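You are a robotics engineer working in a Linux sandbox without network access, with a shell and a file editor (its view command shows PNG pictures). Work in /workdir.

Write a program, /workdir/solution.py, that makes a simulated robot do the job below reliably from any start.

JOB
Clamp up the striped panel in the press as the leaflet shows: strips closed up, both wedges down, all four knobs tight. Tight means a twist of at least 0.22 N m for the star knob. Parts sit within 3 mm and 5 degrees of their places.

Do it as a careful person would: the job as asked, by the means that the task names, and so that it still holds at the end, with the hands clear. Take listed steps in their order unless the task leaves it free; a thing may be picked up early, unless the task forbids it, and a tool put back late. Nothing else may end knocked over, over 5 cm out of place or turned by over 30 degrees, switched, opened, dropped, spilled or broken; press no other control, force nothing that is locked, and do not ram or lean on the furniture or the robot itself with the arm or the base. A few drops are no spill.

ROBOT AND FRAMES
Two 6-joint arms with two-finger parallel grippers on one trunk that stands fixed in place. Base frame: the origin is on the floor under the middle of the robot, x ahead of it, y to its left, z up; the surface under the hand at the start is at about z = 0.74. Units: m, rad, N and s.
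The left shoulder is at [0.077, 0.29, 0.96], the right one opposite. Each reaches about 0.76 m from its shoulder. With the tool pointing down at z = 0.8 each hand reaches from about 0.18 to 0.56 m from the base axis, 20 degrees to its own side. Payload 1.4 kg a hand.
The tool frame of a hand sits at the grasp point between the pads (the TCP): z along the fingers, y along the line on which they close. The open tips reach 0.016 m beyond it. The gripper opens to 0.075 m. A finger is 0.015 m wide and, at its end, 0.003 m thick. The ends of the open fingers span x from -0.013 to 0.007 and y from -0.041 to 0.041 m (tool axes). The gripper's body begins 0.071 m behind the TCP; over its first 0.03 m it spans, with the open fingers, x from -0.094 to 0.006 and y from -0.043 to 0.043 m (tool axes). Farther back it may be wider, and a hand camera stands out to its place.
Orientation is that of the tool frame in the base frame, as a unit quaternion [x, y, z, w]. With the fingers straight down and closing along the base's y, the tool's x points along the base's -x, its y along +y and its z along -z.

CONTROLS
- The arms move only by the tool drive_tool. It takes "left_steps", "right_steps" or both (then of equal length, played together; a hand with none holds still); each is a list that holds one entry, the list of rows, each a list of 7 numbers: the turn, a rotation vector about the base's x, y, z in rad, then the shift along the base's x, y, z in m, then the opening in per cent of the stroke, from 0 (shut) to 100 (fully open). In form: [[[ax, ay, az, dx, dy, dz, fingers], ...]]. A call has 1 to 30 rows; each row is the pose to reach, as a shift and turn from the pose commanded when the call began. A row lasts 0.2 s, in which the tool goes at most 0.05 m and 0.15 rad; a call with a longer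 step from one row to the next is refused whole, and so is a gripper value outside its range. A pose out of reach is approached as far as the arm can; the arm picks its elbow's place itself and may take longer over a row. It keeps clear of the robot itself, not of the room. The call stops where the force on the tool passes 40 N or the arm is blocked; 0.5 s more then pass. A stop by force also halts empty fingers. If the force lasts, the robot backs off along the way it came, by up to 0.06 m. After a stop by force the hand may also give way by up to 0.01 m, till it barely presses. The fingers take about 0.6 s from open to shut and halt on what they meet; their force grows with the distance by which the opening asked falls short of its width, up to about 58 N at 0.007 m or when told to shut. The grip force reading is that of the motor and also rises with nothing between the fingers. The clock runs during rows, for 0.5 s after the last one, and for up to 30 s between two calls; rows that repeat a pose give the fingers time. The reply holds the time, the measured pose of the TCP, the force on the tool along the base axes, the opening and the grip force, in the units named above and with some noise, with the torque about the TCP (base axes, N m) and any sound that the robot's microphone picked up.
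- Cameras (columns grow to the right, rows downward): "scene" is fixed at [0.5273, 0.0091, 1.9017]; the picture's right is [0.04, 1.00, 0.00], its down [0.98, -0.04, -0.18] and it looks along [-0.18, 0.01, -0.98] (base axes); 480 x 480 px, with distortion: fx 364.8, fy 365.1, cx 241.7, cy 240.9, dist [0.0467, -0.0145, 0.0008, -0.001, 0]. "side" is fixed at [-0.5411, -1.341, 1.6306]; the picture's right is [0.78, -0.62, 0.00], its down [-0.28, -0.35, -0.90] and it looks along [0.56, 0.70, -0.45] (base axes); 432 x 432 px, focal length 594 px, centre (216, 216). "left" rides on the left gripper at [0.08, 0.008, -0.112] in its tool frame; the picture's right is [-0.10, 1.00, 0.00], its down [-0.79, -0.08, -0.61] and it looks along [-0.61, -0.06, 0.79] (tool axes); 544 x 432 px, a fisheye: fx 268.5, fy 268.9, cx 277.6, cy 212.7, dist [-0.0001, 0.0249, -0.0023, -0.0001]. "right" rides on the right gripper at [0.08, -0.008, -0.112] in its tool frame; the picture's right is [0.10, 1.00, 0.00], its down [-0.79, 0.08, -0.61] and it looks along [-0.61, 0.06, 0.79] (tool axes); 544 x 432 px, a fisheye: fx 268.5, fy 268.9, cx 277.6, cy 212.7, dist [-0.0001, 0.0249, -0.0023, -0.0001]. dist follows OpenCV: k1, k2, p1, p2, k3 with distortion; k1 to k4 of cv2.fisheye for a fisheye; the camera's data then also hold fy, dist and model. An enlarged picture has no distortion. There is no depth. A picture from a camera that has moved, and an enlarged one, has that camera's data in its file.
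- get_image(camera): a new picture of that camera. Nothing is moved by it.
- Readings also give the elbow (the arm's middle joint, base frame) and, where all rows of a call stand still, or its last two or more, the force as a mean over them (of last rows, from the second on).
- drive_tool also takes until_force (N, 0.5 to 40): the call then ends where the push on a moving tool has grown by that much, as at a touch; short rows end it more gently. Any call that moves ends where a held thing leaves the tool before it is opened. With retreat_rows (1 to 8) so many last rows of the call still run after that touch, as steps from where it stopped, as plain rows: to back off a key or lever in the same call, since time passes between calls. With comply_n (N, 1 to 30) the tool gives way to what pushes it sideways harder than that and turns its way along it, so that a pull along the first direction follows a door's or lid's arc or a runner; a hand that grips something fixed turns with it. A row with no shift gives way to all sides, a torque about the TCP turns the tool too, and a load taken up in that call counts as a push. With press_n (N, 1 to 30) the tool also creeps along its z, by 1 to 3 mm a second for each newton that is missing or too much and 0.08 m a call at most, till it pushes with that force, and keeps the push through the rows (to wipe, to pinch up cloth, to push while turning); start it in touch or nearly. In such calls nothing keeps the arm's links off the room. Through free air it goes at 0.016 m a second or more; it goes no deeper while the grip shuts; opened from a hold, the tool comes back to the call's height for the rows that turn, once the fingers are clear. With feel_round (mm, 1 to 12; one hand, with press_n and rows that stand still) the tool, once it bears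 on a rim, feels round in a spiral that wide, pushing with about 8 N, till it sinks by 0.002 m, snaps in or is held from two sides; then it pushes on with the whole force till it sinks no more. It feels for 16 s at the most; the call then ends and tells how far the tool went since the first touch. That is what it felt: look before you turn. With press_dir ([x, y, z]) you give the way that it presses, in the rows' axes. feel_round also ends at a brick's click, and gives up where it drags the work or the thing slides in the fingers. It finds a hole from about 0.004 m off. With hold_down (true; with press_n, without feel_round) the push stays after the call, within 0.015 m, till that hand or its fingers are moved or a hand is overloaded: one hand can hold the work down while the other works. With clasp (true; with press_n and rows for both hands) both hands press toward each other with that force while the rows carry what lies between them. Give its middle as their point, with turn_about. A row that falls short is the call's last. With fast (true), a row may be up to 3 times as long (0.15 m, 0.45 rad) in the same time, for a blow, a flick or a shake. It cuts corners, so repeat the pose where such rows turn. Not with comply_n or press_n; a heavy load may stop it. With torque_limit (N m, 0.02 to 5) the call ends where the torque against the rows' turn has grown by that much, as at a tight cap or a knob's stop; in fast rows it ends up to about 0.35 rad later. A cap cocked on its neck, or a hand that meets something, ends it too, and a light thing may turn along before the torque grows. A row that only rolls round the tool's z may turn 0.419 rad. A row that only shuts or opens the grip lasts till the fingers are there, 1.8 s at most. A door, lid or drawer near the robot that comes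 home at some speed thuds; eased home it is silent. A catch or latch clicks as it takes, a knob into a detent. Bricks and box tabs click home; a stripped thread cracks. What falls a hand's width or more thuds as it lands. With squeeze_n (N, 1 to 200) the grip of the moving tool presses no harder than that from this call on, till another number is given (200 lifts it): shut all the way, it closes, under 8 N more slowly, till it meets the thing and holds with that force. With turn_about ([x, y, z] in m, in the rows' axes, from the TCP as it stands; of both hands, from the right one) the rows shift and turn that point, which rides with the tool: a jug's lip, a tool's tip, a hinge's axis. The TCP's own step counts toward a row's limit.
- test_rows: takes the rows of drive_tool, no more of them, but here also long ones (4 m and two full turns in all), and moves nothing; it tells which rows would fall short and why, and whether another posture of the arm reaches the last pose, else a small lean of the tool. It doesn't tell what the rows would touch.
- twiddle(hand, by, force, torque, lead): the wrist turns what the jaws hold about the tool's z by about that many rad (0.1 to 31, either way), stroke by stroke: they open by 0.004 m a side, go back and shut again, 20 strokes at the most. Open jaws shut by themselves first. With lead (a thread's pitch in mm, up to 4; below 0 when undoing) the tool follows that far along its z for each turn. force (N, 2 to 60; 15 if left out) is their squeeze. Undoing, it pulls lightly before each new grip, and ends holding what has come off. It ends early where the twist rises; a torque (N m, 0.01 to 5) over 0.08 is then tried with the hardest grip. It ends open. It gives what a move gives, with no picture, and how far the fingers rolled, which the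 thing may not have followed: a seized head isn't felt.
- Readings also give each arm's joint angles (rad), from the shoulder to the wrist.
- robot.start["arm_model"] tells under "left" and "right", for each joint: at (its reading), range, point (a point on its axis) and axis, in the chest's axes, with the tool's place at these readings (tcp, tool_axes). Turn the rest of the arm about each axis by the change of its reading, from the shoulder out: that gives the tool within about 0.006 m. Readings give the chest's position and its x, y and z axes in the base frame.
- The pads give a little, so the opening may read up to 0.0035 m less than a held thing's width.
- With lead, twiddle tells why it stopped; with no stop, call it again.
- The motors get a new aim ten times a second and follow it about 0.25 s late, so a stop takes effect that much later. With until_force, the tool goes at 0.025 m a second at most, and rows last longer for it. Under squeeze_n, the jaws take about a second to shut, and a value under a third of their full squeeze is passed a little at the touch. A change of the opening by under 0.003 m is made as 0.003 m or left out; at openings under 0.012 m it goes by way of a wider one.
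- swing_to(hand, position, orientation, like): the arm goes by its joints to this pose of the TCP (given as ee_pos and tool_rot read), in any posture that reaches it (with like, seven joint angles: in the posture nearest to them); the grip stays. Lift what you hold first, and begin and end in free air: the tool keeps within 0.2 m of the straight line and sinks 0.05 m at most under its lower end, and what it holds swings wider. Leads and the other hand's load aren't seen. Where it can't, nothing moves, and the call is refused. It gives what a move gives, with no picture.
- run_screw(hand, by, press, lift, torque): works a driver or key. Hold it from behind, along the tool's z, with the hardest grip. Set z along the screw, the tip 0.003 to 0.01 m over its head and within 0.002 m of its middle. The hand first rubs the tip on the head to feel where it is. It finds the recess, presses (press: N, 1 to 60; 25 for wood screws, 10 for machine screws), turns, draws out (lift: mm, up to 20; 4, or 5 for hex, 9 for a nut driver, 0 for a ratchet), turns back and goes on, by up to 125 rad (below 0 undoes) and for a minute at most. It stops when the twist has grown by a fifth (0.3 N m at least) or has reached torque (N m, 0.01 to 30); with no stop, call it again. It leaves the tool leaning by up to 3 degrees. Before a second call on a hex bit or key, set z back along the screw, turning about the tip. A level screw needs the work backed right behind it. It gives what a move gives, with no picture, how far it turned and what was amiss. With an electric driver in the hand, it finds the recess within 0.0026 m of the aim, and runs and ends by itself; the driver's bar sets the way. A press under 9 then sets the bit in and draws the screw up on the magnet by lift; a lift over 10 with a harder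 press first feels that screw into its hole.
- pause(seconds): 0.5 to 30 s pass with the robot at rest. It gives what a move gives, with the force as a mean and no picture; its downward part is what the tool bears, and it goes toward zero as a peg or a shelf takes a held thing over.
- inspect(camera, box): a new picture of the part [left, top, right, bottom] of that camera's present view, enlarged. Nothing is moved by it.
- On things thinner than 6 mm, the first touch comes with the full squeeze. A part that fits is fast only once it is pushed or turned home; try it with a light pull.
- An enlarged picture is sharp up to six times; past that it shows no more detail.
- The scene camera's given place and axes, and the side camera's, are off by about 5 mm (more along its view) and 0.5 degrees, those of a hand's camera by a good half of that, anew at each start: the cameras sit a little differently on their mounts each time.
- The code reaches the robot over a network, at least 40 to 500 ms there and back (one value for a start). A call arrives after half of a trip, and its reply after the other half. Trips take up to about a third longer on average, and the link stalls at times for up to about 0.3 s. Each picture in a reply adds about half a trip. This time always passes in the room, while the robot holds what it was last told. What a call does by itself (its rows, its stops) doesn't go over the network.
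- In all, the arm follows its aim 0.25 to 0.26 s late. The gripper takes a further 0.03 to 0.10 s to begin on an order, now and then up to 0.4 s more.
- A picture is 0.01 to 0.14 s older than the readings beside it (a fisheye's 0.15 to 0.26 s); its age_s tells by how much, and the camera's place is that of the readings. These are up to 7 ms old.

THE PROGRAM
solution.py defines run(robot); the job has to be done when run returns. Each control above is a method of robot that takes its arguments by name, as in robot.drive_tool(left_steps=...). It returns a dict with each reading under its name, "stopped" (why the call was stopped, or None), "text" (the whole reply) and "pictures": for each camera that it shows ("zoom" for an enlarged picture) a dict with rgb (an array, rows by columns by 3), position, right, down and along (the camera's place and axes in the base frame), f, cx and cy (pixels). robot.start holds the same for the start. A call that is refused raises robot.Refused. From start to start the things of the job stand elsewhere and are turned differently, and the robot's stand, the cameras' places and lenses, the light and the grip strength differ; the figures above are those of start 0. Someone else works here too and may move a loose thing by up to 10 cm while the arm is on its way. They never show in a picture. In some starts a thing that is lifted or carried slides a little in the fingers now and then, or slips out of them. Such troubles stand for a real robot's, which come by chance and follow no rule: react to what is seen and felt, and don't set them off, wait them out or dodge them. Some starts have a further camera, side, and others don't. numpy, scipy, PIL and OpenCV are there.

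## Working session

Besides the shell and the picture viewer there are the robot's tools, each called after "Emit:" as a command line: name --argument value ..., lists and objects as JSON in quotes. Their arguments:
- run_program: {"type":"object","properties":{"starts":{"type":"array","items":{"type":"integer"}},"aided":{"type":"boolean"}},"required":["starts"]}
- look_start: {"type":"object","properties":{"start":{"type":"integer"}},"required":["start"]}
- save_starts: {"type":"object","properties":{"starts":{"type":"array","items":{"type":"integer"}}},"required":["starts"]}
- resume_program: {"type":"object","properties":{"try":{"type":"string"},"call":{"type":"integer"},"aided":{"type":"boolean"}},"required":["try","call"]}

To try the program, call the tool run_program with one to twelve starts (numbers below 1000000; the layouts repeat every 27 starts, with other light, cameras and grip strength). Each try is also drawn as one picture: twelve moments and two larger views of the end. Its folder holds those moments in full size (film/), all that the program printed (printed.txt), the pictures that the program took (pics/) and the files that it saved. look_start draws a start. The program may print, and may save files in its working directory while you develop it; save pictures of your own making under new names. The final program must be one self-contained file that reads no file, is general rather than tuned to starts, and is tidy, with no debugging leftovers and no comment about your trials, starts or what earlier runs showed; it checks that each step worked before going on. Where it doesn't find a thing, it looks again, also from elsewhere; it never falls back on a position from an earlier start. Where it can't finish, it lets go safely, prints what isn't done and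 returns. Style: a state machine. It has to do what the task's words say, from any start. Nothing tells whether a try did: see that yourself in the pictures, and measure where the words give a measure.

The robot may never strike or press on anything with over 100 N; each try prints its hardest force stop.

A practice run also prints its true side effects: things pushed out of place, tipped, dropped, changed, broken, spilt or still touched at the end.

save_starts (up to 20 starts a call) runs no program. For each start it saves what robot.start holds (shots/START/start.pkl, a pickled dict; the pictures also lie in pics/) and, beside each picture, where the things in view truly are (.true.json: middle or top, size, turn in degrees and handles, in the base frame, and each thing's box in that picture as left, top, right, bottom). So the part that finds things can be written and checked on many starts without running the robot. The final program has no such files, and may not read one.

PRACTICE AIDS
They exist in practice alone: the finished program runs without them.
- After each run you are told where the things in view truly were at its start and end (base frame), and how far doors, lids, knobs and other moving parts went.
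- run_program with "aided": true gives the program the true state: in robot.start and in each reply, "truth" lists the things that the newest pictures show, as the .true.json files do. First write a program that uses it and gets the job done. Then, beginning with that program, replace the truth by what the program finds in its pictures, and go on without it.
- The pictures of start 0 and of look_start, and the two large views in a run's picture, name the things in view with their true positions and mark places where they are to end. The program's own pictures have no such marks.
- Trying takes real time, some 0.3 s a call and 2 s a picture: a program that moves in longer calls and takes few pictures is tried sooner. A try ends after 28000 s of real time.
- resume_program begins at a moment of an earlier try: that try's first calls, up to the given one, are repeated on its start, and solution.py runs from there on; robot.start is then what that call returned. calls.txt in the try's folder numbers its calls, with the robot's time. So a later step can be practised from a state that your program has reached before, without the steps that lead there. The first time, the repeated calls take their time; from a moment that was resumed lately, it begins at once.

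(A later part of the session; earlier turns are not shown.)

```bash
cd /workdir; cat src/h_job.py
```

```text
# ---------------------------------------------------------------- the steps of the job

# From the fence toward the robot: each strip's kind, the width of its top and its turn (a wide ash has its groove at -y).
PANEL = [("wide ash", 0.036, -1), ("narrow walnut", 0.020, -1), ("narrow ash", 0.026, -1), ("wide walnut", 0.028, -1),
         ("narrow ash", 0.026, -1), ("narrow walnut", 0.020, -1), ("wide ash", 0.036, 1)]
STRIP_X = FENCE_X - np.cumsum([width for _, width, _ in PANEL]) + [width / 2 for _, width, _ in PANEL]
PANEL_END_X = FENCE_X - sum(width for _, width, _ in PANEL)
# How far short of its place each strip is left until the wedges go in, and by how much more it may be.
SHORT = [(0.008, 0.004)] * 4 + [(0.007, 0.002), (0.0045, 0.0012), (0.0028, 0.0005)]
WEDGE_X, WEDGE_DOWN, WEDGE_SLOPE, WEDGE_OPEN = -0.0986, 0.0243, 0.007 / 0.045, 0.044
BLOCK_X, BLOCK_TOP = -0.1085, 0.047
THREAD_START, LEAD = 0.0772, 0.00125 / (2 * np.pi)
KNOB_GRIP, KNOB_OPEN, TURN_STEP = np.array([0, 0, 0.0155]), 0.052, 0.125
FREE_RUN, TIGHT = 34.0, 0.37


class Press(Cell):
    """The things that can be done at the press, each checked through a hand's camera."""

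    def __init__(self, robot):
        super().__init__(robot)
        self.placed = []

    def spare(self, kind):
        """The parts of that kind that may be used next: one that was left lying in the press goes before all others."""
        things = [thing for thing in self.things if thing.kind == kind and thing not in self.placed]
        return [thing for thing in things if thing.off_bench] or things

    def in_press(self, kind):
        return [thing for thing in self.placed if thing.kind.endswith(kind)]

    @staticmethod
    def sits(thing, goal, shift, turn):
        """Whether the thing's top lies that near to where it belongs, along and about the goal's axes."""
        top = Pose(thing.shape.high[2] * Z)
        off = top.twist_to(goal.inv @ thing.pose @ top)
        note("SITS", thing.kind, np.round(off * 1e3, 1).tolist())  #D
        return np.all(np.abs(off) <= np.r_[shift, turn])

    def accept(self, thing, goal, shift, turn):
        if not self.sits(thing, goal, shift, turn):
            raise Trouble(f"the {thing.kind} does not sit right")
        self.placed.append(thing)

    def calibrate(self, hand):
        """Find the fingers in the camera's picture, then look at the press from three sides."""
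        hand.find_fingers()
        for heading, lean, x, y in ((-0.5, 0.3, -0.03, 0.06), (0.3, 0.6, 0.0, 0.0), (-1.4, 0.45, -0.07, 0.05)):
            pose = pad_pose(self.press.pose((x, y * hand.side, 0.16)), heading * hand.side, lean)
            if hand.solve(pose) is not None:
                self.travel(hand, pose)
                self.look(hand)

    def misplaced(self):
        """Look over the finished work from both sides, and name the parts that are off their places."""
        press, off = self.press.pose, set()
        for hand in self.handiest():
            stands = (pad_pose(press((x, 0.07 * hand.side, 0.13)), -0.5 * hand.side, lean) for x in (-0.06, -0.09) for lean in (0.45, 0.3, 0.6))
            tool = next((tool for tool in stands if self.reaches(hand, tool)), None)
            if tool is None:
                continue
            self.travel(hand, tool)
            wedge = self.in_press("wedge")[hand.side > 0]
            with suppress(Trouble):
                self.sight_wedge(hand, wedge, 0.002)
            if not self.sits(wedge, self.wedge_place(hand.side), [0.003, 0.003, 0.004], [0.09] * 3):
                off.add(wedge.kind)
            off |= {thing.kind for thing, item in self.look(hand)[1].items() if thing in self.placed and item.seen > 50 and item.agree < 0.3}
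        return sorted(off)

    # ---- strips

    def lay_strip(self, k):
        """Lay the strip on the runners, short of its place: its near end goes in first, against the side rail."""
        kind, _, way = PANEL[k]
        x = min(STRIP_X[k] - (0.017 if k == len(PANEL) - 1 else 0.025), -0.04)
        hand, goal = self.fetch(self.spare(kind), self.press.pose @ Pose.flat(x, 0, RUNNER_TOP, way * np.pi / 2))
        strip = hand.held
        near = unit(((goal @ hand.grasp.inv).R[:, 0]) * [1, 1, 0])
        dipped = goal.nudged(np.r_[0.002 * Z, 0.07 * np.cross(Z, near)], goal.p + 0.068 * near)
        above = dipped.shifted(0.022 * Z - 0.004 * near)
        for push in (0.003, 0.005, 0.007):
            self.hover(hand, above)
            poses = [dipped.shifted(-0.004 * near), dipped.shifted(push * near), dipped.shifted(push * near), goal.shifted(push * near)]
            hand.move(*[pose @ hand.grasp.inv for pose in poses], step=0.004, learn=0)
            if (hand.tool @ hand.grasp).p[2] < goal.p[2] + 0.008:
                break
            note("RELAY")  #D
            hand.move(above @ hand.grasp.inv, learn=0)
        else:
            raise Trouble("a strip does not go down between the rails")
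        self.release(hand, 0.006)
        strip.pose = goal
        self.rise(hand, 0.04)
        self.measure(hand, strip, lying(0.002, 0.01))
        self.accept(strip, goal, [0.008, 0.01, 0.003], [0.12, 0.03, 0.08])

    def get_behind(self, k):
        """Bring both fingertips over the runners behind the strip; gives the hand, its pose there and with the strip home."""
        strip, press = self.placed[k], self.press.pose
        point = np.array([STRIP_X[k] - PANEL[k][1] / 2 - 0.012, 0, RUNNER_TOP + 0.0135])
        stands = ((hand, press @ pad_pose(point, 0, lean)) for lean in (0.35, 0.5, 0.62) for hand in self.handiest())
        hand, home = next(((hand, home) for hand, home in stands if self.reaches(hand, home.shifted(0.01 * X))), (None, None))
        if hand is None:
            raise Trouble("no hand reaches the fence")
        back = STRIP_X[k] - strip.shape.high[1] - press.inv(strip.pose(strip.shape.corners))[:, 0].min()
        start = home.shifted(-(max(back, 0) + 0.008) * press.R[:, 0])
        hand.opening = 0.05
        self.travel(hand, start.shifted(0.03 * Z))
        return hand, start, home

    def strip_place(self, k, short=0.0):
        press = self.press.pose
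        return press @ Pose.flat(STRIP_X[k] - short, 0, RUNNER_TOP, np.sign(wrap(self.placed[k].pose.yaw - press.yaw)) * np.pi / 2)

    def sight_strips(self, hand, k, short):
        """Measure the strip, which should lie about that far short of its place and have pushed on those ahead."""
        for j, strip in enumerate(self.placed[:k + 1]):
            strip.pose = self.strip_place(j, short if j == k else min(short, self.slack(j).mean()))
        self.measure(hand, strip, lying(0.003, 0.01))
        note("strip", k, "short", short * 1e3, "slack", self.slack(k) * 1e3, np.array([self.slack(j).mean() for j in range(k)]) * 1e3)  #D
        return self.slack(k)

    def close_strip(self, k):
        """Push the strip onto those ahead in short strokes; the panel's last way to the fence is left to the wedges."""
        hand, start, home = self.get_behind(k)
        self.measure(hand, self.placed[k], loose(0.0015, [0.02, 0.015, 0.01]))
        if not self.sits(self.placed[k], self.strip_place(k, self.slack(k).mean()), [0.004, 0.003, 0.0035], [0.15, 0.025, 0.08]):
            return False
        hand.move(start)
        ahead, (short, leeway) = self.press.pose.R[:, 0], SHORT[k]
        aim, drag = home.shifted(-(short + 0.0035) * ahead), 0.4 * sum(strip.weight for strip in self.placed[:k])
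        for _ in range(12):
            hand.move(aim, step=0.006, force=np.r_[drag * ahead, 0, 0, 0], learn=0)
            felt = max((home.p - hand.tool.p) @ ahead, 0)
            hand.move(aim.shifted(-0.012 * ahead), step=0.012, learn=0)
            right, left = self.sight_strips(hand, k, felt)
            if max(right, left) < short + leeway:
                break
            skew_by = np.clip((right - left) / (2 * SLOT_Y), -0.015, 0.015)
            aim = aim.nudged(0.8 * np.r_[max((right + left) / 2 - short, 0) * ahead, skew_by * Z], aim(PAD))
        self.rise(hand, 0.04)
        return self.sight_strips(hand, k, (right + left) / 2).max() < short + leeway + 0.001

    def slack(self, k):
        """How far the strip lies short of its place, at the right and at the left wedge."""
        ends = self.press.pose.inv(self.placed[k].pose(np.outer([-1, 1], SLOT_Y * X)))
        return STRIP_X[k] - ends[np.argsort(ends[:, 1]), 0]

    # ---- wedges

    def wedge_place(self, side, above=0.0):
        """A wedge's pose against its block, that far above its place."""
        return self.press.pose @ Pose((WEDGE_X - WEDGE_SLOPE * above, side * SLOT_Y, WEDGE_DOWN + above))

    def wedge_height(self, wedge):
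        return wedge.pose(wedge.shape.high * Z)[2] - wedge.shape.high[2] - BENCH - WEDGE_DOWN

    def sight_wedge(self, hand, wedge, doubt):
        """Measure how far the wedge stands above its place."""
        spread = loose([0.0002, 0.001, doubt], [0.015, 0.003, 0.004])
        spread[:3, 2] -= WEDGE_SLOPE * doubt * self.press.pose.R[:, 0]
        self.measure(hand, wedge, spread, hand.box_round(wedge.middle, 180))
        return self.wedge_height(wedge)

    def set_wedge(self, side):
        """Hang the wedge's thin end into the middle of its slot and let it slide down."""
        hand, _ = self.fetch(self.spare("wedge"), self.wedge_place(side, 0.016))
        wedge = hand.held
        slack = np.clip(self.slack(len(PANEL) - 1)[int(side > 0)], 0, 0.004)
        entry = self.press.pose @ Pose(((BLOCK_X + PANEL_END_X - slack) / 2 - 0.0035, side * SLOT_Y, PANEL_TOP + 0.004))
        self.hover(hand, entry.shifted(0.012 * Z), CLOSE)
        drift = np.zeros(3)
        for attempt in range(10):
            aim = entry.shifted(-drift)
            if attempt:
                hand.move(aim.shifted(0.012 * Z) @ hand.grasp.inv, step=0.006, learn=0)
            hand.move(aim @ hand.grasp.inv, step=0.004, learn=0)
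            self.look(hand, zoom=CLOSE)
            miss = ((hand.tool @ hand.grasp).p - entry.p) * [1, 1, 0]
            drift += 0.6 * miss
            note("  wedge miss", miss * 1e3, (hand.tool @ hand.grasp).twist_to(entry)[2:] * 1e3)  #D
            if np.abs(miss).max() < 0.0008 + 0.0002 * attempt:
                hand.move(aim.shifted(-0.014 * Z) @ hand.grasp.inv, step=0.004, learn=0)
                self.look(hand, zoom=CLOSE)
                note("  wedge in", self.press.pose.inv((hand.tool @ hand.grasp).p) * 1e3)  #D
                if (hand.tool @ hand.grasp).p[2] < BENCH + BLOCK_TOP - 0.003:
                    break
        else:
            raise Trouble("a wedge does not enter its slot")
        self.release(hand, 0.008)
        wedge.pose, wedge.settled = self.wedge_place(side, 0.006), True
        for attempt in range(4):
            self.rise(hand, 0.025)
            place = self.wedge_place(side, self.sight_wedge(hand, wedge, 0.004))
            if self.sits(wedge, place, [0.003, 0.0015, 0.003], [0.055, 0.1, 0.06]) or attempt == 3:
                break
            hand = self.straighten(wedge, place)
            wedge.pose = place
        self.accept(wedge, place, [0.003, 0.003, 0.003], [0.08, 0.1, 0.08])

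    def straighten(self, wedge, place):
        """Shut the fingers on a loose wedge's flanks, which brings it into line with them, and let go; gives the hand."""
        stands = ((hand, place @ pad_pose(0.042 * Z, 0, lean)) for hand in self.handiest() for lean in LEANS[:6])
        hand, tool = next(((hand, tool) for hand, tool in stands
                           if self.reaches(hand, tool) and self.clearance(tool, WEDGE_OPEN, ignore=[wedge]) > 0.001), (None, None))
        if hand is None:
            raise Trouble("no hand can straighten a wedge")
        hand.opening = WEDGE_OPEN
        self.travel(hand, tool.shifted(0.022 * Z))
        self.look(hand)
        hand.move(tool.shifted(0.008 * Z))
        hand.arrive(tool, tool.shifted(0.008 * Z))
        hand.set_opening(0)
        hand.set_opening(WEDGE_OPEN)
        return hand

    def tap_wedge(self, wedge, height):
        """Tap the wedge down with the fingertips, a little deeper each time, until it stands no higher than that."""
        top = wedge.pose((0.001, 0, 0.045))
        poses = [Pose(top, tool_axes(heading, lean)) @ Pose((0, 0, -0.0155)) for lean in (0.45, 0.3, 0.15, 0) for heading in (0, -0.4, 0.4)]
        hand, tool = next(((hand, tool) for tool in poses for hand in self.handiest()
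                           if self.reaches(hand, tool) and hand.can_push(tool, np.r_[-15 * Z, 0, 0, 0])), (None, None))
        if hand is None:
            raise Trouble("no hand can tap a wedge")
        hand.opening = 0.016
        self.travel(hand, tool.shifted(0.016 * Z))
        first = now = self.sight_wedge(hand, wedge, 0.003)
        depth = -0.001
        while now > height:
            if depth > first - now + 0.04:
                raise Trouble("a wedge does not go down")
            hand.move(tool.shifted(-depth * Z), tool.shifted(-depth * Z), tool.shifted((0.016 + now - first) * Z), step=0.008, learn=0)
            before, now = now, self.sight_wedge(hand, wedge, 0.0015)
            note("  tap", depth * 1e3, "->", now * 1e3, self.press.pose.inv(wedge.pose.p)[:2] * 1e3)  #D
            depth += np.clip(0.3 * now, 0.0007, 0.002) * (1 if before - now < 0.002 else 0.5)
        self.rise(hand, 0.02)

    def settle_panel(self):
        """With the wedges down, the strips lie at their places for good."""
        for k, strip in enumerate(self.placed[:len(PANEL)]):
            strip.pose, strip.settled = self.strip_place(k, 0.0007), True

    # ---- bars and knobs

    def slip_over_studs(self, hand, on_top, holes):
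        """Lower the held thing's holes over the studs; if it stays on top, lift it and try a little to one side."""
        def sunk():
            return (on_top(holes) - (hand.tool @ hand.grasp)(holes))[:, 2].min()

        self.hover(hand, on_top.shifted(0.012 * Z), CLOSE)
        drift = np.zeros(3)
        for attempt in range(16):
            wanted = on_top.shifted(min(attempt // 2, 5) * 0.0002 * RANDOM.normal(size=3) * [1, 1, 0])
            aim = wanted.shifted(-drift)
            hand.move(*[aim.shifted(h * Z) @ hand.grasp.inv for h in (0.004, -0.009)], step=0.003, learn=0)
            drift += 0.35 * ((hand.tool @ hand.grasp).p - wanted.p) * [1, 1, 0]
            note("  sunk", sunk() * 1e3, hand.force)  #D
            if sunk() > 0.0035:
                self.look(hand, zoom=CLOSE)
                note("  seen", sunk() * 1e3)  #D
                if sunk() > 0.004:
                    return
            hand.move(aim.shifted(0.012 * Z) @ hand.grasp.inv, step=0.004, learn=0)
            self.look(hand, zoom=CLOSE)
        raise Trouble(f"the {hand.held.kind} does not go over the stud")

    def set_bar(self, side):
        hand, goal = self.fetch(self.spare("bar"), self.press.pose @ Pose.flat(0, side * STUD_Y, PANEL_TOP))
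        bar = hand.held
        self.slip_over_studs(hand, goal.shifted((STUD_TOP - PANEL_TOP) * Z), np.outer([-1, 1], STUD_X * X))
        hand.move(goal.shifted(0.003 * Z) @ hand.grasp.inv, step=0.004, learn=0)
        self.release(hand, 0.008)
        bar.pose = goal
        self.rise(hand, 0.04)
        self.measure(hand, bar, loose([0.001, 0.001, 0.003], [0.02, 0.02, 0.005]))
        self.accept(bar, goal, [0.004, 0.003, 0.005], [0.1, 0.04, 0.03])
        bar.pose, bar.settled = goal, True

    def start_knob(self, stud):
        hand, goal = self.fetch(self.spare("knob"), self.press.pose @ Pose(stud + THREAD_START * Z))
        knob = hand.held
        self.slip_over_studs(hand, goal.shifted((STUD_TOP - THREAD_START) * Z), np.zeros((1, 3)))
        hand.follow([hand.q], learn=0)
        self.release(hand, 0.012)
        knob.pose = Pose.flat(*goal.p, knob.pose.yaw)
        self.rise(hand, 0.03)
        self.measure(hand, knob, loose([0.0007, 0.0007, 0.002], [0.02, 0.02, 0.3]), CLOSE)
        self.accept(knob, Pose.flat(*goal.p, knob.pose.yaw), [0.003, 0.003, 0.0035], [0.12, 0.12, 1])
        knob.pose, knob.stud, knob.settled = Pose.flat(*goal.p, knob.pose.yaw), goal.p, True

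    def widest_stroke(self, knob):
        """The hand, its lean and its longest clockwise run of headings round the knob."""
        point = np.r_[knob.stud[:2], BENCH + BAR_TOP] + KNOB_GRIP

        def elbow(hand, tool):
            """The elbow's bend at that pose, or 0 where the hand does not fit."""
            q = hand.solve(tool, 0.03)
            fits = (q is not None and hand.solve(tool.shifted(0.02 * Z), 0.02) is not None and hand.trunk_gap(q) > 0.008
                    and self.clearance(tool, KNOB_OPEN, ignore=[knob], beyond=0.006) > 0.004)
            return q[2] if fits else 0

        options = []
        for hand in self.hands:
            headings = bearing(hand.side, point) + np.arange(15, -16, -1) * TURN_STEP
            for lean in LEANS:
                bends = np.array([elbow(hand, pad_pose(point, heading, lean)) for heading in headings])
                for least, worth in ((0.75, 1), (0.6, 0.65), (0.45, 0.3)):
                    ends = np.flatnonzero(np.diff(np.r_[0, bends > least, 0])).reshape(-1, 2)
                    worth *= (1 - 0.4 * abs(lean)) * (1 - 0.1 * hand.parked)
                    options += [((b - a - 1) * worth, hand, lean, headings[a:b]) for a, b in ends if b - a > 2]
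        if not options:
            raise Trouble("no hand can turn a knob")
        note("STROKES", [(round(o[0], 1), o[1].name, o[2], len(o[3])) for o in sorted(options, key=lambda o: -o[0])[:2]])  #D
        return max(options, key=lambda option: option[0])[1:]

    def sight_knob(self, hand, knob, tool):
        """Look at the knob from over the tool's pose; gives how much higher it stands than its turns have brought it."""
        counted = knob.pose = Pose.flat(*knob.stud[:2], max(knob.stud[2] - knob.turned * LEAD, BENCH + BAR_TOP), knob.pose.yaw)
        for height in (0.02, 0.035):
            self.travel(hand, self.raised(hand, tool, height) or tool.shifted(0.02 * Z))
            if self.look(hand, {knob: np.diag([0, 0, 0.0015, 0, 0, 0.3])[:, [2, 5]]}, CLOSE)[1][knob].found:
                break
        behind = knob.pose.p[2] - counted.p[2]
        note("knob turned", knob.turned, "seen higher by", behind * 1e3, height)  #D
        knob.pose = Pose.flat(*counted.p, knob.pose.yaw)
        return behind

    def twist_knob(self, hand, knob, tools):
        """Turn the gripped knob through the tool's poses and give the twist, in N m, that is felt at the end."""
        path, before = [hand.solve(tool, -0.04) for tool in tools], hand.tool
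        try:
            hand.follow(path + path[-1:] * 3, force=np.r_[-2 * Z, 0, 0, 0], ramp=min(len(path), 2), learn=0)
        finally:
            turned = -np.unwrap([0] + [before.twist_to(tool)[5] for tool in tools[:-1] + [hand.tool]])[-1]
            knob.turned, knob.pose = knob.turned + turned, knob.pose.nudged(np.r_[0, 0, 0, 0, 0, -turned])
            knob.pose.p[2] = max(knob.stud[2] - knob.turned * LEAD, BENCH + BAR_TOP)
        return (hand.moment + np.cross(hand.tool.p - knob.pose.p, hand.force))[2]

    def screw(self, knob, until=np.inf):
        """Turn the knob in strokes until it has made that many rad or is tight; small steps near its seat."""
        hand, lean, headings = self.widest_stroke(knob)

        def tools(headings):
            return [pad_pose(knob.pose(KNOB_GRIP), heading, lean) for heading in headings]

        def swing(first, last):
            run = headings[min(first, last):max(first, last) + 1][::1 if last > first else -1]
            path = [hand.solve(tool, -0.04) for tool in tools(run)]
            hand.follow(path + path[-1:] * 3, learn=0)

        at, tight, hand.opening = len(headings) // 2, 0, KNOB_OPEN
        middle, = tools([headings[at]])
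        self.sight_knob(hand, knob, middle)
        hand.move(middle.shifted(0.008 * Z), step=0.005)
        hand.arrive(middle, middle.shifted(0.008 * Z))
        while knob.turned < min(until, 2 * FREE_RUN) and tight < 2:
            swing(at, 0)
            hand.set_opening(0)
            if abs(hand.width - KNOB_WIDTH + 0.0015) > 0.005:
                raise Trouble("the fingers missed a knob")
            at = 0
            while at + 1 < len(headings) and knob.turned < until and tight < 2:
                free = (FREE_RUN - knob.turned) / TURN_STEP if knob.twist < 0.15 else 0
                steps = int(max(free + 1, 3 if knob.twist < 0.15 else 2 if knob.twist < TIGHT else 1))
                felt = self.twist_knob(hand, knob, tools(headings[at + 1:at + 1 + steps]))
                if free > 0:
                    knob.drag.append(felt)
                at, knob.twist = min(at + steps, len(headings) - 1), felt - np.clip(np.median(knob.drag), 0, 0.15)
                tight = tight + 1 + (knob.twist >= 1.5 * TIGHT) if knob.twist >= TIGHT else 0
                note("  twist", round(knob.turned, 2), round(felt, 2), round(knob.twist, 2), hand.force)  #D
            hand.set_opening(KNOB_OPEN)
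        swing(at, len(headings) // 2)
        behind = self.sight_knob(hand, knob, tools([headings[len(headings) // 2]])[0])
        if behind > 0.003:
            knob.turned = max(knob.turned - behind / LEAD, 0)
            raise Trouble("a knob does not come down")
        return tight >= 2
```

```bash
cd /workdir; cat src/k_run.py; cat src/d_hand.py
```

```text
# ---------------------------------------------------------------- the state machine

class State(Enum):
    SURVEY = auto()
    CALIBRATE = auto()
    SEARCH = auto()
    LAY_STRIP = auto()
    CLOSE_STRIP = auto()
    SET_WEDGE = auto()
    DRIVE_WEDGES = auto()
    SET_BAR = auto()
    START_KNOB = auto()
    RUN_DOWN = auto()
    TIGHTEN = auto()
    CHECK = auto()
    RECOVER = auto()
    GIVE_UP = auto()
    END = auto()


STUDS = [np.array([e * STUD_X, s * STUD_Y, 0]) for e in (1, -1) for s in (-1, 1)]
ORDER = [kind for kind, _, _ in PANEL] + ["wedge"] * 2 + ["bar"] * 2 + ["knob"] * 4
# After so many troubles in a row the job is given up; after so many misses a part counts as lost.
PATIENCE, LOST = 10, 2


class Job(Press):
    def __init__(self, robot):
        super().__init__(robot)
        self.uncalibrated, self.closed, self.driven, self.tight = list(self.hands), 0, False, []
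        self.troubles, self.last_seen = [], {}

    def steps_left(self):
        """The states whose work is not yet done, in their order, each with what is lacking."""
        strips, knobs = len(self.in_press("ash") + self.in_press("walnut")), self.in_press("knob")
        steps = [(self.uncalibrated, State.CALIBRATE, "finding the hands"),
                 (self.closed < strips, State.CLOSE_STRIP, "closing up the strips"),
                 (len(knobs) < 4 and not self.spare(ORDER[len(self.placed)]), State.SEARCH, "finding the next part"),
                 (strips < len(PANEL), State.LAY_STRIP, "laying the strips"),
                 (len(self.in_press("wedge")) < 2, State.SET_WEDGE, "setting the wedges"),
                 (not self.driven, State.DRIVE_WEDGES, "pushing the wedges down"),
                 (len(self.in_press("bar")) < 2, State.SET_BAR, "laying the bars"),
                 (len(knobs) < 4, State.START_KNOB, "putting on the knobs"),
                 (any(knob.turned < FREE_RUN and knob.twist < TIGHT for knob in knobs), State.RUN_DOWN, "running the knobs down"),
                 (len(self.tight) < 8, State.TIGHTEN, "tightening the knobs"),
                 (True, State.CHECK, "the last check")]
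        return {state: work for due, state, work in steps if due}

    def on_survey(self):
        for hand in self.hands:
            if self.press is None:
                hand.park()
            self.retire(hand)
        if self.press is None:
            self.press = self.survey.find_press()
        else:
            self.survey.photograph(self.press)
        loose_before = [thing for thing in self.things if thing.weight and thing not in self.placed]
        self.survey.doubted += [thing.place for thing in loose_before if thing.misses or thing.examined]
        kept = self.placed + [thing for thing in loose_before if thing.off_bench and thing.misses < LOST]
        self.things = [self.press] + kept + self.survey.find_loose(self.press, kept)
        for thing in loose_before:
            if all(other.kind != thing.kind or np.linalg.norm(other.place - thing.place) > 0.02 for other in self.things):
                self.last_seen[thing.kind] = thing.place
        note("SURVEY", [(t.kind, round(getattr(t, "quality", 0), 1)) for t in self.things if t not in kept])  #D
        note("MISSING", [kind for kind in COUNT if sum(thing.kind == kind for thing in self.things) < COUNT[kind]], "TOPPLED" * any(t.weight and t.toppled for t in self.things))  #D

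    def on_search(self):
        """Look again for the part that is needed next: from above, and then through the hands."""
        kind = ORDER[len(self.placed)]
        self.on_survey()
        if not self.spare(kind):
            self.search(kind, self.last_seen.get(kind, self.press.pose.p))

    def on_calibrate(self):
        self.calibrate(self.uncalibrated[0])
        self.uncalibrated.pop(0)

    def on_lay_strip(self):
        self.lay_strip(self.closed)

    def on_close_strip(self):
        if not self.close_strip(self.closed):
            self.placed.pop()
            raise Trouble("a strip does not close up")
        self.closed += 1

    def on_set_wedge(self):
        self.set_wedge((-1, 1)[len(self.in_press("wedge"))])

    def on_drive_wedges(self):
        for height in (0.005, 0.001):
            for wedge in self.in_press("wedge"):
                if self.wedge_height(wedge) > height:
                    self.tap_wedge(wedge, height)
        self.settle_panel()
        self.driven = True

    def on_set_bar(self):
        self.set_bar((-1, 1)[len(self.in_press("bar"))])

    def on_start_knob(self):
        self.start_knob(STUDS[len(self.in_press("knob"))])

    def on_run_down(self):
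        self.screw(next(knob for knob in self.in_press("knob")[::-1] if knob.turned < FREE_RUN and knob.twist < TIGHT), FREE_RUN)

    def on_tighten(self):
        """Go round the knobs twice, since each one shifts the load on its partner."""
        knob = self.in_press("knob")[len(self.tight) % 4]
        if not self.screw(knob):
            raise Trouble("a knob does not get tight")
        self.tight.append(knob)

    def on_check(self):
        off = self.misplaced()
        for hand in self.hands:
            self.retire(hand)
        twists = ", ".join(f"{knob.twist:.2f}" for knob in self.in_press("knob"))
        print("not done: out of place is a " + " and a ".join(off) if off else f"done: strips closed up, wedges down, knobs tight at {twists} N m")
        return State.END

    def let_go(self):
        """Put down what is still held, and free the fingers."""
        for hand in self.hands:
            if hand.held and hand.width > EMPTY:
                self.rise(hand, BENCH + 0.12 - hand.tool.p[2])
                self.put_aside(hand)
            if hand.held:
                hand.held.misses, hand.held = LOST, None
            if hand.opening < hand.width:
                hand.set_opening(hand.width + 0.012)

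    def on_recover(self):
        print(f"recovering: {self.troubles[-1]}")
        self.let_go()
        return State.SURVEY

    def on_give_up(self):
        print(f"not done: {', '.join(self.steps_left().values())} ({self.troubles[-1]})")
        self.let_go()
        for hand in self.hands:
            self.retire(hand)
        return State.END

    def run(self, state=State.SURVEY):
        while state is not State.END:
            note("STATE", state.name, getattr(self.robot, "n", 0), getattr(self.robot, "last", {}).get("clock"))  #D
            DEV.hook(self, state)  #D
            try:
                before, after = state, getattr(self, "on_" + state.name.lower())()
                state = after or next(iter(self.steps_left()))
                if before not in (State.SURVEY, State.SEARCH, State.RECOVER):
                    self.troubles = []
            except Trouble as trouble:
                note("TROUBLE", trouble)  #D
                self.troubles.append(trouble)
                if state is State.GIVE_UP:
                    return
                state = State.RECOVER if len(self.troubles) < PATIENCE else State.GIVE_UP


def run(robot):
    Job(robot).run()


# ---------------------------------------------------------------- one arm

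STROKE = 0.075
MOUNT = {"left": Pose((0.08, 0.008, -0.1117), rot([-0.4961, -0.5473, 1.6017])),
         "right": Pose((0.08, -0.008, -0.1113), rot([-0.5330, -0.4837, 1.4156]))}
PLAY = np.array([3.2, 1.0, 0.2, 0.6, 1.4, 1.0]) * 1e-3
FRICTION = np.array([4.5, 15.5, 9.0, 9.5, 9.7, 7.7]) * 1e-3
USUAL_LEAD = np.array([-FRICTION, FRICTION]) + [0, -0.0007, -0.0023, 0.0009, 0, 0]
STIFFNESS = np.array([80.0, 80.0, 80.0, 10.0, 10.0, 10.0])
STRETCHED = 0.75
FLEX = np.array([0, 0.83, 0.12, 6.9, 7.8, 0]) * 1e-3
# What the readings leave out: joint offsets, the base's and the tip's twist, a passing twist, the wrist's flex.
ERROR_MEAN = np.r_[0, 3, 3, 22, 0, 0, 6, 0, -2, 0, -15, 0, np.zeros(13)] * 1e-3
PASSING = np.r_[[0.5] * 3, [1.7] * 3] * 1e-3
ERROR_SPREAD = np.r_[np.r_[5, 7, 4, 35, 16, 30, 15, 13, 6, 7, 9, 12, 2.5, 2.5, 2.5, 6, 6, 6] * 1e-3, PASSING, 2.5e-3]

FINGER_OUTLINES = np.array([[[3.8, 0.1, 15.2], [-4.4, 0, 15.0], [-6.7, 0, 14.4], [-19.0, 0, 0.2], [-31.0, 0.7, -13.4]],
                            [[3.8, 0.1, 15.2], [6.5, 1.5, 12.4], [6.4, 2.9, 5.2], [6.7, 6.4, -15.4], [8.8, 11.2, -29.7]]]) * 1e-3
FINGER_SECTIONS = np.array([[-6, 5, 2, 16], [-13, 7, 3, 8], [-33, 7, 6.5, -15], [-80, 10, 26, -68]]) * 1e-3
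TRUNK = Shape([box(-0.1, 0.165, -0.436, 0.436, 0.795, 0.857)],
              solids=[post(SHOULDER_X, s * SHOULDER_Y, 0.06, 0.857, 1.0) for s in (-1, 1)], step=0.01)
# The room that the robot itself keeps free round a hand, whatever its opening.
BULK = Shape([box(-0.095, 0.010, -0.062, 0.062, -0.085, -0.042)], step=0.01, solids=[
    np.r_[box(-0.013, 0.007, -0.047, 0.047, 0.015, 0.016), box(-0.06, 0.01, -0.062, 0.062, -0.043, -0.042)],
    box(-0.085, -0.005, -0.045, 0.045, -0.21, -0.085), box(0.06, 0.103, -0.022, 0.022, -0.133, -0.1)])
_HANDS = {}


class Trouble(Exception):
    """A step did not go as planned."""


def hand_shape(width):
    """The gripper and its camera in the tool's frame, with the fingers' outlines as edges."""
    key = round(width, 4)
    if key not in _HANDS:
        solids = [box(-0.094, 0.010, -0.045, 0.045, -0.105, -0.066), box(-0.085, -0.005, -0.04, 0.04, -0.21, -0.105),
                  box(-0.0105, 0.0105, -0.027, 0.027, -0.023, -0.001) @ rot(0.657 * Y) + [0.08, 0, -0.1115]]
        curves = []
        for s in (-1, 1):
            sections = [[[x, s * (key / 2 + y), z] for x in (x0, x1) for y in (0, thick)] for x0, x1, thick, z in FINGER_SECTIONS]
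            solids += [np.array(sections[0] + sections[1] + sections[2]), np.array(sections[2] + sections[3])]
            for outline in (FINGER_OUTLINES + [0, key / 2, 0]) * [1, s, 1]:
                curves += [line_samples(a, b, 0.001) for a, b in zip(outline, outline[1:])]
        _HANDS[key] = shape = Shape(curves=curves, solids=solids)
        shape.skin = np.r_[shape.corners, shape.P[::5]]
    return _HANDS[key]


def gravity_torque(side, q):
    tool, points, axes = chain(side, q)
    centres = np.r_[(points[1:4] + points[2:5]) / 2, tool([[-0.044, 0, -0.09]])]
    carried = np.array([11.8, 9.8, 4.4, 9.8]) * (np.arange(6)[:, None] <= [1, 2, 3, 5])
    lever = carried @ centres - carried.sum(1)[:, None] * points
    return axes[:, 1] * lever[:, 0] - axes[:, 0] * lever[:, 1]


class Hand:
    """Moves one arm by its joints, and learns from its camera where the readings are wrong."""

    def __init__(self, robot, name):
        self.robot, self.name, self.side = robot, name, SIDE[name]
        self.mount, self.lens = MOUNT[name], View(robot.start["pictures"][name])
        self.rest = Pose((0.08, 0.47 * self.side, 1.0), tool_axes(1.45 * self.side))
        self.errors, self.cov = ERROR_MEAN.copy(), np.diag(ERROR_SPREAD ** 2)
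        self.lead = USUAL_LEAD
        self.q = np.delete(robot.start[name + "_joint angles"], 2)
        self._read(robot.start)
        self.aim, self.looked_at = self.motors.copy(), self.q
        self.opening, self.parked = STROKE, False
        self.held = self.grasp = self.slip = None

    def _read(self, reply):
        q = np.delete(reply[self.name + "_joint angles"], 2)
        told = Pose(reply[self.name + "_ee_pos"], Rotation.from_quat(reply[self.name + "_tool_rot"]).as_matrix())
        weight = np.r_[[5e3] * 3, [1e3] * 3]
        self.motors = q + np.linalg.lstsq(np.r_[jacobian(self.side, q) * weight[:, None], np.eye(6) * 2e3],
                                          np.r_[forward(self.side, q).twist_to(told) * weight, np.zeros(6)], rcond=None)[0]
        self.q = np.clip(self.q, self.motors - PLAY, self.motors + PLAY)
        self.width = reply[self.name + "_grip_width"]
        self.force, self.moment = np.array(reply[self.name + "_ft_force"]), np.array(reply[self.name + "_moment"])

    def _heed(self, reply):
        """Take the readings of a call; after a stop the robot aims at where the arm has got to."""
        self._read(reply)
        if reply["stopped"] or "is now the measured one" in reply["text"]:
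            self.aim = self.motors.copy()
            raise Trouble(f"the {self.name} arm stopped: {reply['stopped']}")

    # ---- where the tool truly is

    def _model(self, errors):
        base = Pose().nudged(errors[6:12], shoulder(self.side))
        return base, Pose.of(errors[12:18] + errors[18:24]), FLEX + np.eye(6)[3] * errors[24]

    def tool_at(self, q, errors=None):
        errors = self.errors if errors is None else errors
        base, tip, flex = self._model(errors)
        return base @ forward(self.side, q + errors[:6] + flex * gravity_torque(self.side, q)) @ tip

    @property
    def tool(self):
        return self.tool_at(self.q)

    def solve(self, pose, room=0.0):
        """The joint readings that bring the tool to this pose, or None."""
        base, tip, flex = self._model(self.errors)
        q = inverse(self.side, base.inv @ pose @ tip.inv)
        if q is not None:
            q = q - self.errors[:6]
            q = q - flex * gravity_torque(self.side, q)
        return q if joint_room(q) >= room else None

    def trunk_gap(self, q, held=None, grasp=None):
        """How near the hand, and what it holds, come to the robot's own trunk."""
        told = forward(self.side, q)
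        bodies = [(BULK, told)] + ([(held.shape, told @ grasp)] if held else [])
        return min(gap_between(TRUNK, shape, pose, 0.02) for shape, pose in bodies)

    def picture(self, zoom=None):
        if zoom is None:
            return View(self.robot.get_image(camera=self.name)["pictures"][self.name])
        return View(self.robot.inspect(camera=self.name, box=zoom)["pictures"]["zoom"])

    def box_round(self, point, size):
        """The part of the camera's view, so many pixels wide, that shows the point."""
        middle = np.clip(self.lens.pixels((self.tool @ self.mount).inv(point)), size / 2, self.lens.size - size / 2)
        return [int(a) for a in (*(middle - size / 2), *(middle + size / 2))]

    def camera_spread(self):
        """The camera's expected pose and the twists by which the errors may move it."""
        keep = np.exp(-np.linalg.norm(self.q - self.looked_at) / 0.4 - 0.1)
        fade = np.r_[np.ones(18), [keep] * 6, 1]
        self.errors, self.looked_at = self.errors * fade, self.q
        self.cov = self.cov * np.outer(fade, fade) + np.diag(np.r_[np.zeros(18), (1 - keep ** 2) * PASSING ** 2, 0])
        camera = self.tool @ self.mount
        return camera, np.array([camera.twist_to(self.tool_at(self.q, self.errors + 0.01 * e) @ self.mount) / 0.01
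                                 for e in np.linalg.cholesky(self.cov).T]).T

    def learn(self, match):
        root, own = np.linalg.cholesky(self.cov), match.own
        n = len(root)
        self.errors = self.errors + root @ match.z[own][:n]
        self.cov = root @ (match.cov[own, own][:n, :n] + 1e-4 * np.eye(n)) @ root.T

    def find_fingers(self):
        """Measure the camera's place on its mount from the fingers' outlines."""
        fingers = Item(hand_shape(self.width), Pose(), outline=True)
        match = Match([self.picture([180, 130, 376, 286])], MOUNT[self.name], loose(0.0025, 0.004), [fingers]).search(4, 2400)
        if fingers.agree > 0.6:
            self.mount = match.camera
        note("fingers", fingers.agree)  #D

    # ---- moving

    def settle(self):
        """Wait until the arm stands still."""
        for _ in range(5):
            before = forward(self.side, self.motors)
            self._heed(self.robot.pause(seconds=0.5))
            if np.linalg.norm(forward(self.side, self.motors).p - before.p) < 0.0006:
                return
            note("  still moving", (forward(self.side, self.motors).p - before.p) * 1e3, self.q[2])  #D

    def park(self):
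        if not self.parked:
            self.anchor(self.rest)
            self.parked = True

    def anchor(self, told):
        """Swing to a pose of the readings, which also makes the commanded pose known again."""
        turn, aim = Rotation.from_matrix(told.R).as_quat(), inverse(self.side, told)
        try:
            self._heed(self.robot.swing_to(hand=self.name, position=told.p.tolist(), orientation=turn.tolist(),
                                           like=np.insert(aim, 2, 0).tolist()))
        except self.robot.Refused as refusal:
            self.aim = self.motors.copy()
            raise Trouble(f"the {self.name} arm cannot swing: {refusal}")
        self.aim = aim

    def _drive(self, aims, **options):
        """Command these joint angles, one a row, with more rows wherever a step is too long."""
        poses = [forward(self.side, self.aim)]
        for a, b in zip([self.aim] + aims, aims):
            step = poses[-1].twist_to(forward(self.side, b))
            n = int(max(np.linalg.norm(step[:3]) / 0.043, np.linalg.norm(step[3:]) / 0.13)) + 1
            poses += [forward(self.side, a + (b - a) * (k + 1) / n) for k in range(n)]
        fingers = float(np.clip(100 * self.opening / STROKE, 0, 100))
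        self.parked = False
        for first in range(0, len(poses) - 1, 30):
            rows = [np.roll(poses[first].twist_to(pose), 3).tolist() + [fingers] for pose in poses[first + 1:first + 31]]
            reply = self.robot.drive_tool(**{self.name + "_steps": [rows]}, **options)
            self._heed(reply)
            if "out of reach" in reply["text"]:
                self.anchor(poses[first:first + 31][-1])
        self.aim = aims[-1]
        if self.aim[2] < STRETCHED:
            self.settle()

    def _give(self, q, force):
        """How far the joints' aims must lie ahead for the tool to exert this force and moment."""
        force = np.array(force, float)
        if self.held:
            tool, weight = forward(self.side, q), self.held.weight * Z
            force += np.r_[weight, np.cross(tool.R @ self.grasp(self.held.shape.middle), weight)]
        return jacobian(self.side, q).T @ force / STIFFNESS

    def can_push(self, pose, force):
        q = self.solve(pose)
        if q is None:
            return False
        aim = q + self._give(q, force)
        return joint_room(aim) > -0.02 and self.trunk_gap(aim) > 0.005

    def follow(self, path, force=np.zeros(6), ramp=None, learn=0.25, **options):
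        """Run through joint angles, leading each joint by its play and friction, and end exerting the force."""
        last, motors, aims = self.q, self.motors, []
        lead = np.clip(self.aim - motors - self._give(last, np.zeros(6)), *self.lead)
        for k, q in enumerate(path):
            moves = np.abs(q - last) > 4e-4
            ahead = np.where(moves, q + PLAY * np.sign(q - last), motors)
            lead = np.clip(lead + 5 * (ahead - motors), *self.lead)
            last, motors = np.where(moves, q, last), ahead
            aims.append(motors + lead + self._give(q, force * min((k + 1) / (ramp or len(path)), 1)))
        self._drive(aims, **options)
        note("move", self.name, len(path), "dq", (self.q - path[-1]) * 1e3, "dp", (self.tool.p - self.tool_at(path[-1]).p) * 1e3, "F", self.force, self.moment, "w", self.width)  #D
        change = -learn * np.clip(self.motors - motors, -0.01, 0.01) * (self.lead == lead)
        self.lead = np.clip(self.lead + change, USUAL_LEAD - 0.006, USUAL_LEAD + 0.006)

    def line(self, start, poses, step, turn=0.08):
        """Joint angles along straight lines through the poses, or None if any is out of reach."""
        path = []
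        for a, b in zip([start] + list(poses), poses):
            twist = a.twist_to(b)
            n = int(max(np.linalg.norm(twist[:3]) / step, np.linalg.norm(twist[3:]) / turn)) + 1
            path += [self.solve(a.nudged(twist * (k + 1) / n), -0.04) for k in range(n)]
        return None if any(q is None for q in path) else path

    def move(self, *poses, step=0.008, **options):
        path = self.line(self.tool, poses, step)
        if path is None:
            raise Trouble(f"the {self.name} arm cannot reach")
        self.follow(path, **options)

    def arrive(self, pose, last):
        """Go on to the pose, allowing for the miss at the last one; near full stretch the arm follows loosely."""
        for _ in range(2):
            miss = self.tool.p - last.p
            last = pose.shifted(-miss * np.clip(np.linalg.norm(miss) / 0.002 - 0.6, 0, 0.8))
            self.move(last if self.solve(last, -0.04) is not None else pose, step=0.004)
            if np.linalg.norm(self.tool.p - pose.p) < 0.0025:
                return

    def set_opening(self, width):
        self.opening = min(width, STROKE)
        self._drive([self.aim])
```

```bash
cd /workdir; sed -n 1,130p src/e_survey.py; grep -n -i "wedge" src/a_base.py; cat src/b_kin.py
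```

```text
# ---------------------------------------------------------------- surveying the bench

WEIGHT = {"wide ash": 1.0, "narrow ash": 0.65, "wide walnut": 0.8, "narrow walnut": 0.6, "bar": 1.0, "wedge": 0.2, "knob": 0.2}
COUNT = {"wide ash": 2, "narrow ash": 2, "wide walnut": 1, "narrow walnut": 2, "bar": 2, "wedge": 2, "knob": 4}
CELL = 0.002
# Each wood against the mat, in logarithms: its brightness, its red over green and its green over blue.
WOODS = {"ash": (0.84, 0.22, 0.06), "walnut": (0.03, 0.40, 0.04), "bar": (0.53, 0.36, 0.25)}


# The tilts toward +x, each after a spin, at which a small part comes to rest when it topples.
TOPPLED = {"wedge": [(np.pi / 2, 0), (1.416, np.pi), (np.pi / 2, np.pi / 2), (np.pi / 2, -np.pi / 2), (np.pi, 0)],
           "knob": [(np.pi / 4, np.pi / 6), (np.pi / 2, np.pi / 6), (np.pi, np.pi / 6)]}


def grounded(shape, R):
    """The pose with that turn in which the shape lies on z = 0, centred over the origin."""
    return Pose(-(R @ shape.middle) * [1, 1, 0] - (shape.skin @ R[2]).min() * Z, R)


def rests(kind):
    """The ways in which a part can lie: as it should, and then toppled or, if it is long, on its edge."""
    turns = [rot(tilt * Y) @ rot(spin * Z) for tilt, spin in TOPPLED[kind]] if kind in TOPPLED else [rot(np.pi / 2 * X)]
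    return [Pose()] + [grounded(SHAPES[kind], R) for R in turns]


RESTS = {kind: rests(kind) for kind in WEIGHT}


def all_round(place, rests, turns=8):
    """Poses on the level place for each of the rests, turned every way."""
    return [Pose.flat(*place, 2 * np.pi * k / turns) @ rest for rest in rests for k in range(turns)]


class Thing:
    def __init__(self, kind, pose, shape=None):
        self.kind, self.pose, self.shape, self.weight = kind, pose, shape or SHAPES[kind], WEIGHT.get(kind, 0)
        self.sighted = self.examined = self.settled = False
        self.turn_known, self.misses, self.taken_from = kind not in ("wide ash", "wedge"), 0, None
        self.stud, self.turned, self.twist, self.drag = None, 0.0, 0.0, []

    @property
    def doubt(self):
        """How far off its pose may be; less once a hand's camera has sighted it."""
        return lying(0.001, 0.0003 / self.shape.radius + 0.003) * (1 if self.sighted else 2.5) if self.weight else FIXED

    @property
    def middle(self):
        return self.pose(self.shape.middle)

    @property
    def rest(self):
        """How the thing lies: its pose in a level frame under it."""
        return min(RESTS[self.kind], key=lambda rest: (self.pose @ rest.inv).tilt)

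    @property
    def toppled(self):
        return self.rest.tilt > 0

    @property
    def place(self):
        return (self.pose @ self.rest.inv).p

    @property
    def off_bench(self):
        return self.place[2] > BENCH + 0.006

    def holds(self, points):
        return np.any([depth_in(self.pose.inv(points), solid) > 0 for solid in self.shape.solids], 0)

    def gap(self, shape, pose, beyond):
        """How near another shape at that pose comes to this thing."""
        return gap_between(self.shape, shape, self.pose.inv @ pose, beyond)


def grid(reach_x, reach_y, step):
    return np.array([[x, y, 0] for x in np.arange(-reach_x, reach_x, step) for y in np.arange(-reach_y, reach_y, step)])


def sweep(view, camera, shape, poses, shifts):
    """The one of the poses, with the one of the shifts, at which the shape's edges best meet those in the picture."""
    best = (-1, None)
    for pose in poses:
        eye = pose.inv(camera.p)
        P, T = shape.edges(eye)
        keep = np.flatnonzero(~shape.hides(P, eye))
        keep = keep[::len(keep) // 150 + 1]
        C = camera.inv(pose(P[keep]))
        tangent = np.einsum("nij,nj->ni", view.gradient(C), T[keep] @ pose.R.T @ camera.R)
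        facing = np.round(np.arctan2(tangent[:, 0], -tangent[:, 1]) * 8 / np.pi).astype(int) % 8
        uv = np.round(view.pixels(C + (shifts @ camera.R)[:, None])).astype(int).clip(0, view.size - 1)
        score = np.exp(-view.edge_maps[facing, uv[..., 1], uv[..., 0]] ** 2 / 3).mean(1)
        best = max(best, (score.max(), pose.shifted(shifts[score.argmax()])), key=lambda e: e[0])
    return best[1]


def prism(outline, height):
    """An upright solid on the bench over the outline."""
    foot = outline * [1, 1, 0] + BENCH * Z
    return Shape(curves=[line_samples(a + height * Z, b + height * Z, 0.01) for a, b in zip(foot, np.roll(foot, 1, 0))],
                 solids=[np.r_[foot, foot + height * Z]])


def blur(image, sigma):
    return cv2.GaussianBlur(np.float32(image), (0, 0), sigma)


class Plan:
    """The scene camera's pictures, redrawn from straight above at one height and sorted by colour against the mat."""

    def __init__(self, views, camera, corner, height):
        self.camera, self.corner, self.level = camera, corner, BENCH + height
        rows, columns = np.mgrid[:750, :1220]
        C = camera.inv(self.place(rows / 2 - 0.25, columns / 2 - 0.25))
        image = np.zeros(C.shape, np.float32)
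        for view in views:
            uv, shown = np.float32(view.pixels(C)), view.shows(C, 1)
            image[shown] = cv2.remap(view.rgb, uv[..., 0], uv[..., 1], cv2.INTER_LINEAR)[shown]
        self.fine = np.log(image[..., :2].mean(-1) + 20)
        image = np.log(cv2.resize(image, None, fx=0.5, fy=0.5, interpolation=cv2.INTER_AREA) + 6)
        red = image[..., 0] - image[..., 1]
        mat = np.abs(red - np.percentile(red, 25)) < 0.12
        for _ in range(2):
            usual = blur(image * mat[..., None], 20) / (blur(mat, 20)[..., None] + 1e-9)
            self.colour = np.where(blur(mat, 20)[..., None] > 1e-4, image - usual, 1)
            red = self.colour[..., 0] - self.colour[..., 1]
            mat &= (np.abs(red) < 0.1) & (np.abs(self.colour[..., 1]) < 0.35)
        bright = self.colour[..., 1]
        foreign = np.maximum(np.clip((red - 0.09) / 0.12, 0, 1), np.clip((bright - 0.35) / 0.15, 0, 1))
235:def wedge_shape():
261:          "bar": bar_shape(), "wedge": wedge_shape(), "knob": knob_shape()}


# ---------------------------------------------------------------- kinematics

SIDE = {"left": 1, "right": -1}
SHOULDER_X, SHOULDER_Y, SHOULDER_Z, SHOULDER_OUT = 0.06, 0.30, 0.96, 0.02
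UPPER_ARM, FOREARM, WRIST, HAND = 0.264, np.array([0.245, 0, 0.06]), 0.074, np.array([0.1664, 0, -0.044])
FLANGE_TO_TOOL = np.array([[0, 0, 1.0], [0, 1, 0], [-1, 0, 0]])
JOINT_LOW = np.array([-2.4, -1.4, 0.42, -1.48, 0.10, -2.0])
JOINT_HIGH = np.array([2.4, 2.0, 2.9, 1.48, 3.04, 2.0])


def shoulder(side):
    return np.array([SHOULDER_X, side * SHOULDER_Y, SHOULDER_Z])


def bearing(side, point):
    """The heading from the shoulder to the point."""
    return np.arctan2(*(point - shoulder(side))[1::-1])


def chain(side, q):
    """The tool's pose, and a point on and the axis of each of the six joints."""
    R1 = rot(-side * q[0] * Z)
    R2 = R1 @ rot(q[1] * Y)
    R3 = R2 @ rot((q[2] - np.pi / 2) * Y)
    R4 = R3 @ rot(q[3] * Y)
    R5 = R4 @ rot(side * (q[4] - np.pi / 2) * Z)
    R6 = R5 @ rot(-side * q[5] * X)
    points = np.cumsum([shoulder(side), R1[:, 0] * SHOULDER_OUT, R2[:, 2] * UPPER_ARM, R3 @ FOREARM, R4[:, 0] * WRIST, 0 * X], 0)
    axes = np.array([-side * Z, R1[:, 1], R1[:, 1], R1[:, 1], side * R4[:, 2], -side * R5[:, 0]])
    return Pose(points[5] + R6 @ HAND, R6 @ FLANGE_TO_TOOL), points, axes


def forward(side, q):
    return chain(side, q)[0]


def jacobian(side, q):
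    tool, points, axes = chain(side, q)
    return np.r_[np.cross(axes, tool.p - points).T, axes.T]


def inverse(side, tool):
    """The joint angles for a tool pose, elbow up, or None if the arm is too short."""
    flange = tool.R @ FLANGE_TO_TOOL.T
    wrist = tool.p - flange @ HAND - shoulder(side)
    swing = np.arctan2(wrist[1], wrist[0])
    R1 = rot(swing * Z)
    pointing = R1.T @ flange[:, 0]
    pitch, sway = np.arctan2(-pointing[2], pointing[0]), np.arcsin(np.clip(pointing[1], -1, 1))
    out = np.hypot(wrist[0], wrist[1]) - SHOULDER_OUT - WRIST * np.cos(pitch)
    up = wrist[2] + WRIST * np.sin(pitch)
    forearm = np.linalg.norm(FOREARM)
    cosine = (out * out + up * up - UPPER_ARM ** 2 - forearm ** 2) / (2 * UPPER_ARM * forearm)
    if abs(cosine) > 1:
        return None
    bend = np.arccos(cosine)
    q2 = np.arctan2(out, up) - np.arctan2(forearm * np.sin(bend), UPPER_ARM + forearm * cosine)
    q3 = bend + np.arctan2(FOREARM[2], FOREARM[0])
    roll = (R1 @ rot(pitch * Y) @ rot(sway * Z)).T @ flange
    return np.array([-side * swing, q2, q3, pitch - q2 - q3 + np.pi / 2, np.pi / 2 + side * sway,
                     -side * np.arctan2(roll[2, 1], roll[1, 1])])


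def joint_room(q):
    """How far the posture is from the nearest joint limit; negative beyond it."""
    return -1.0 if q is None else min((q - JOINT_LOW).min(), (JOINT_HIGH - q).min())
```

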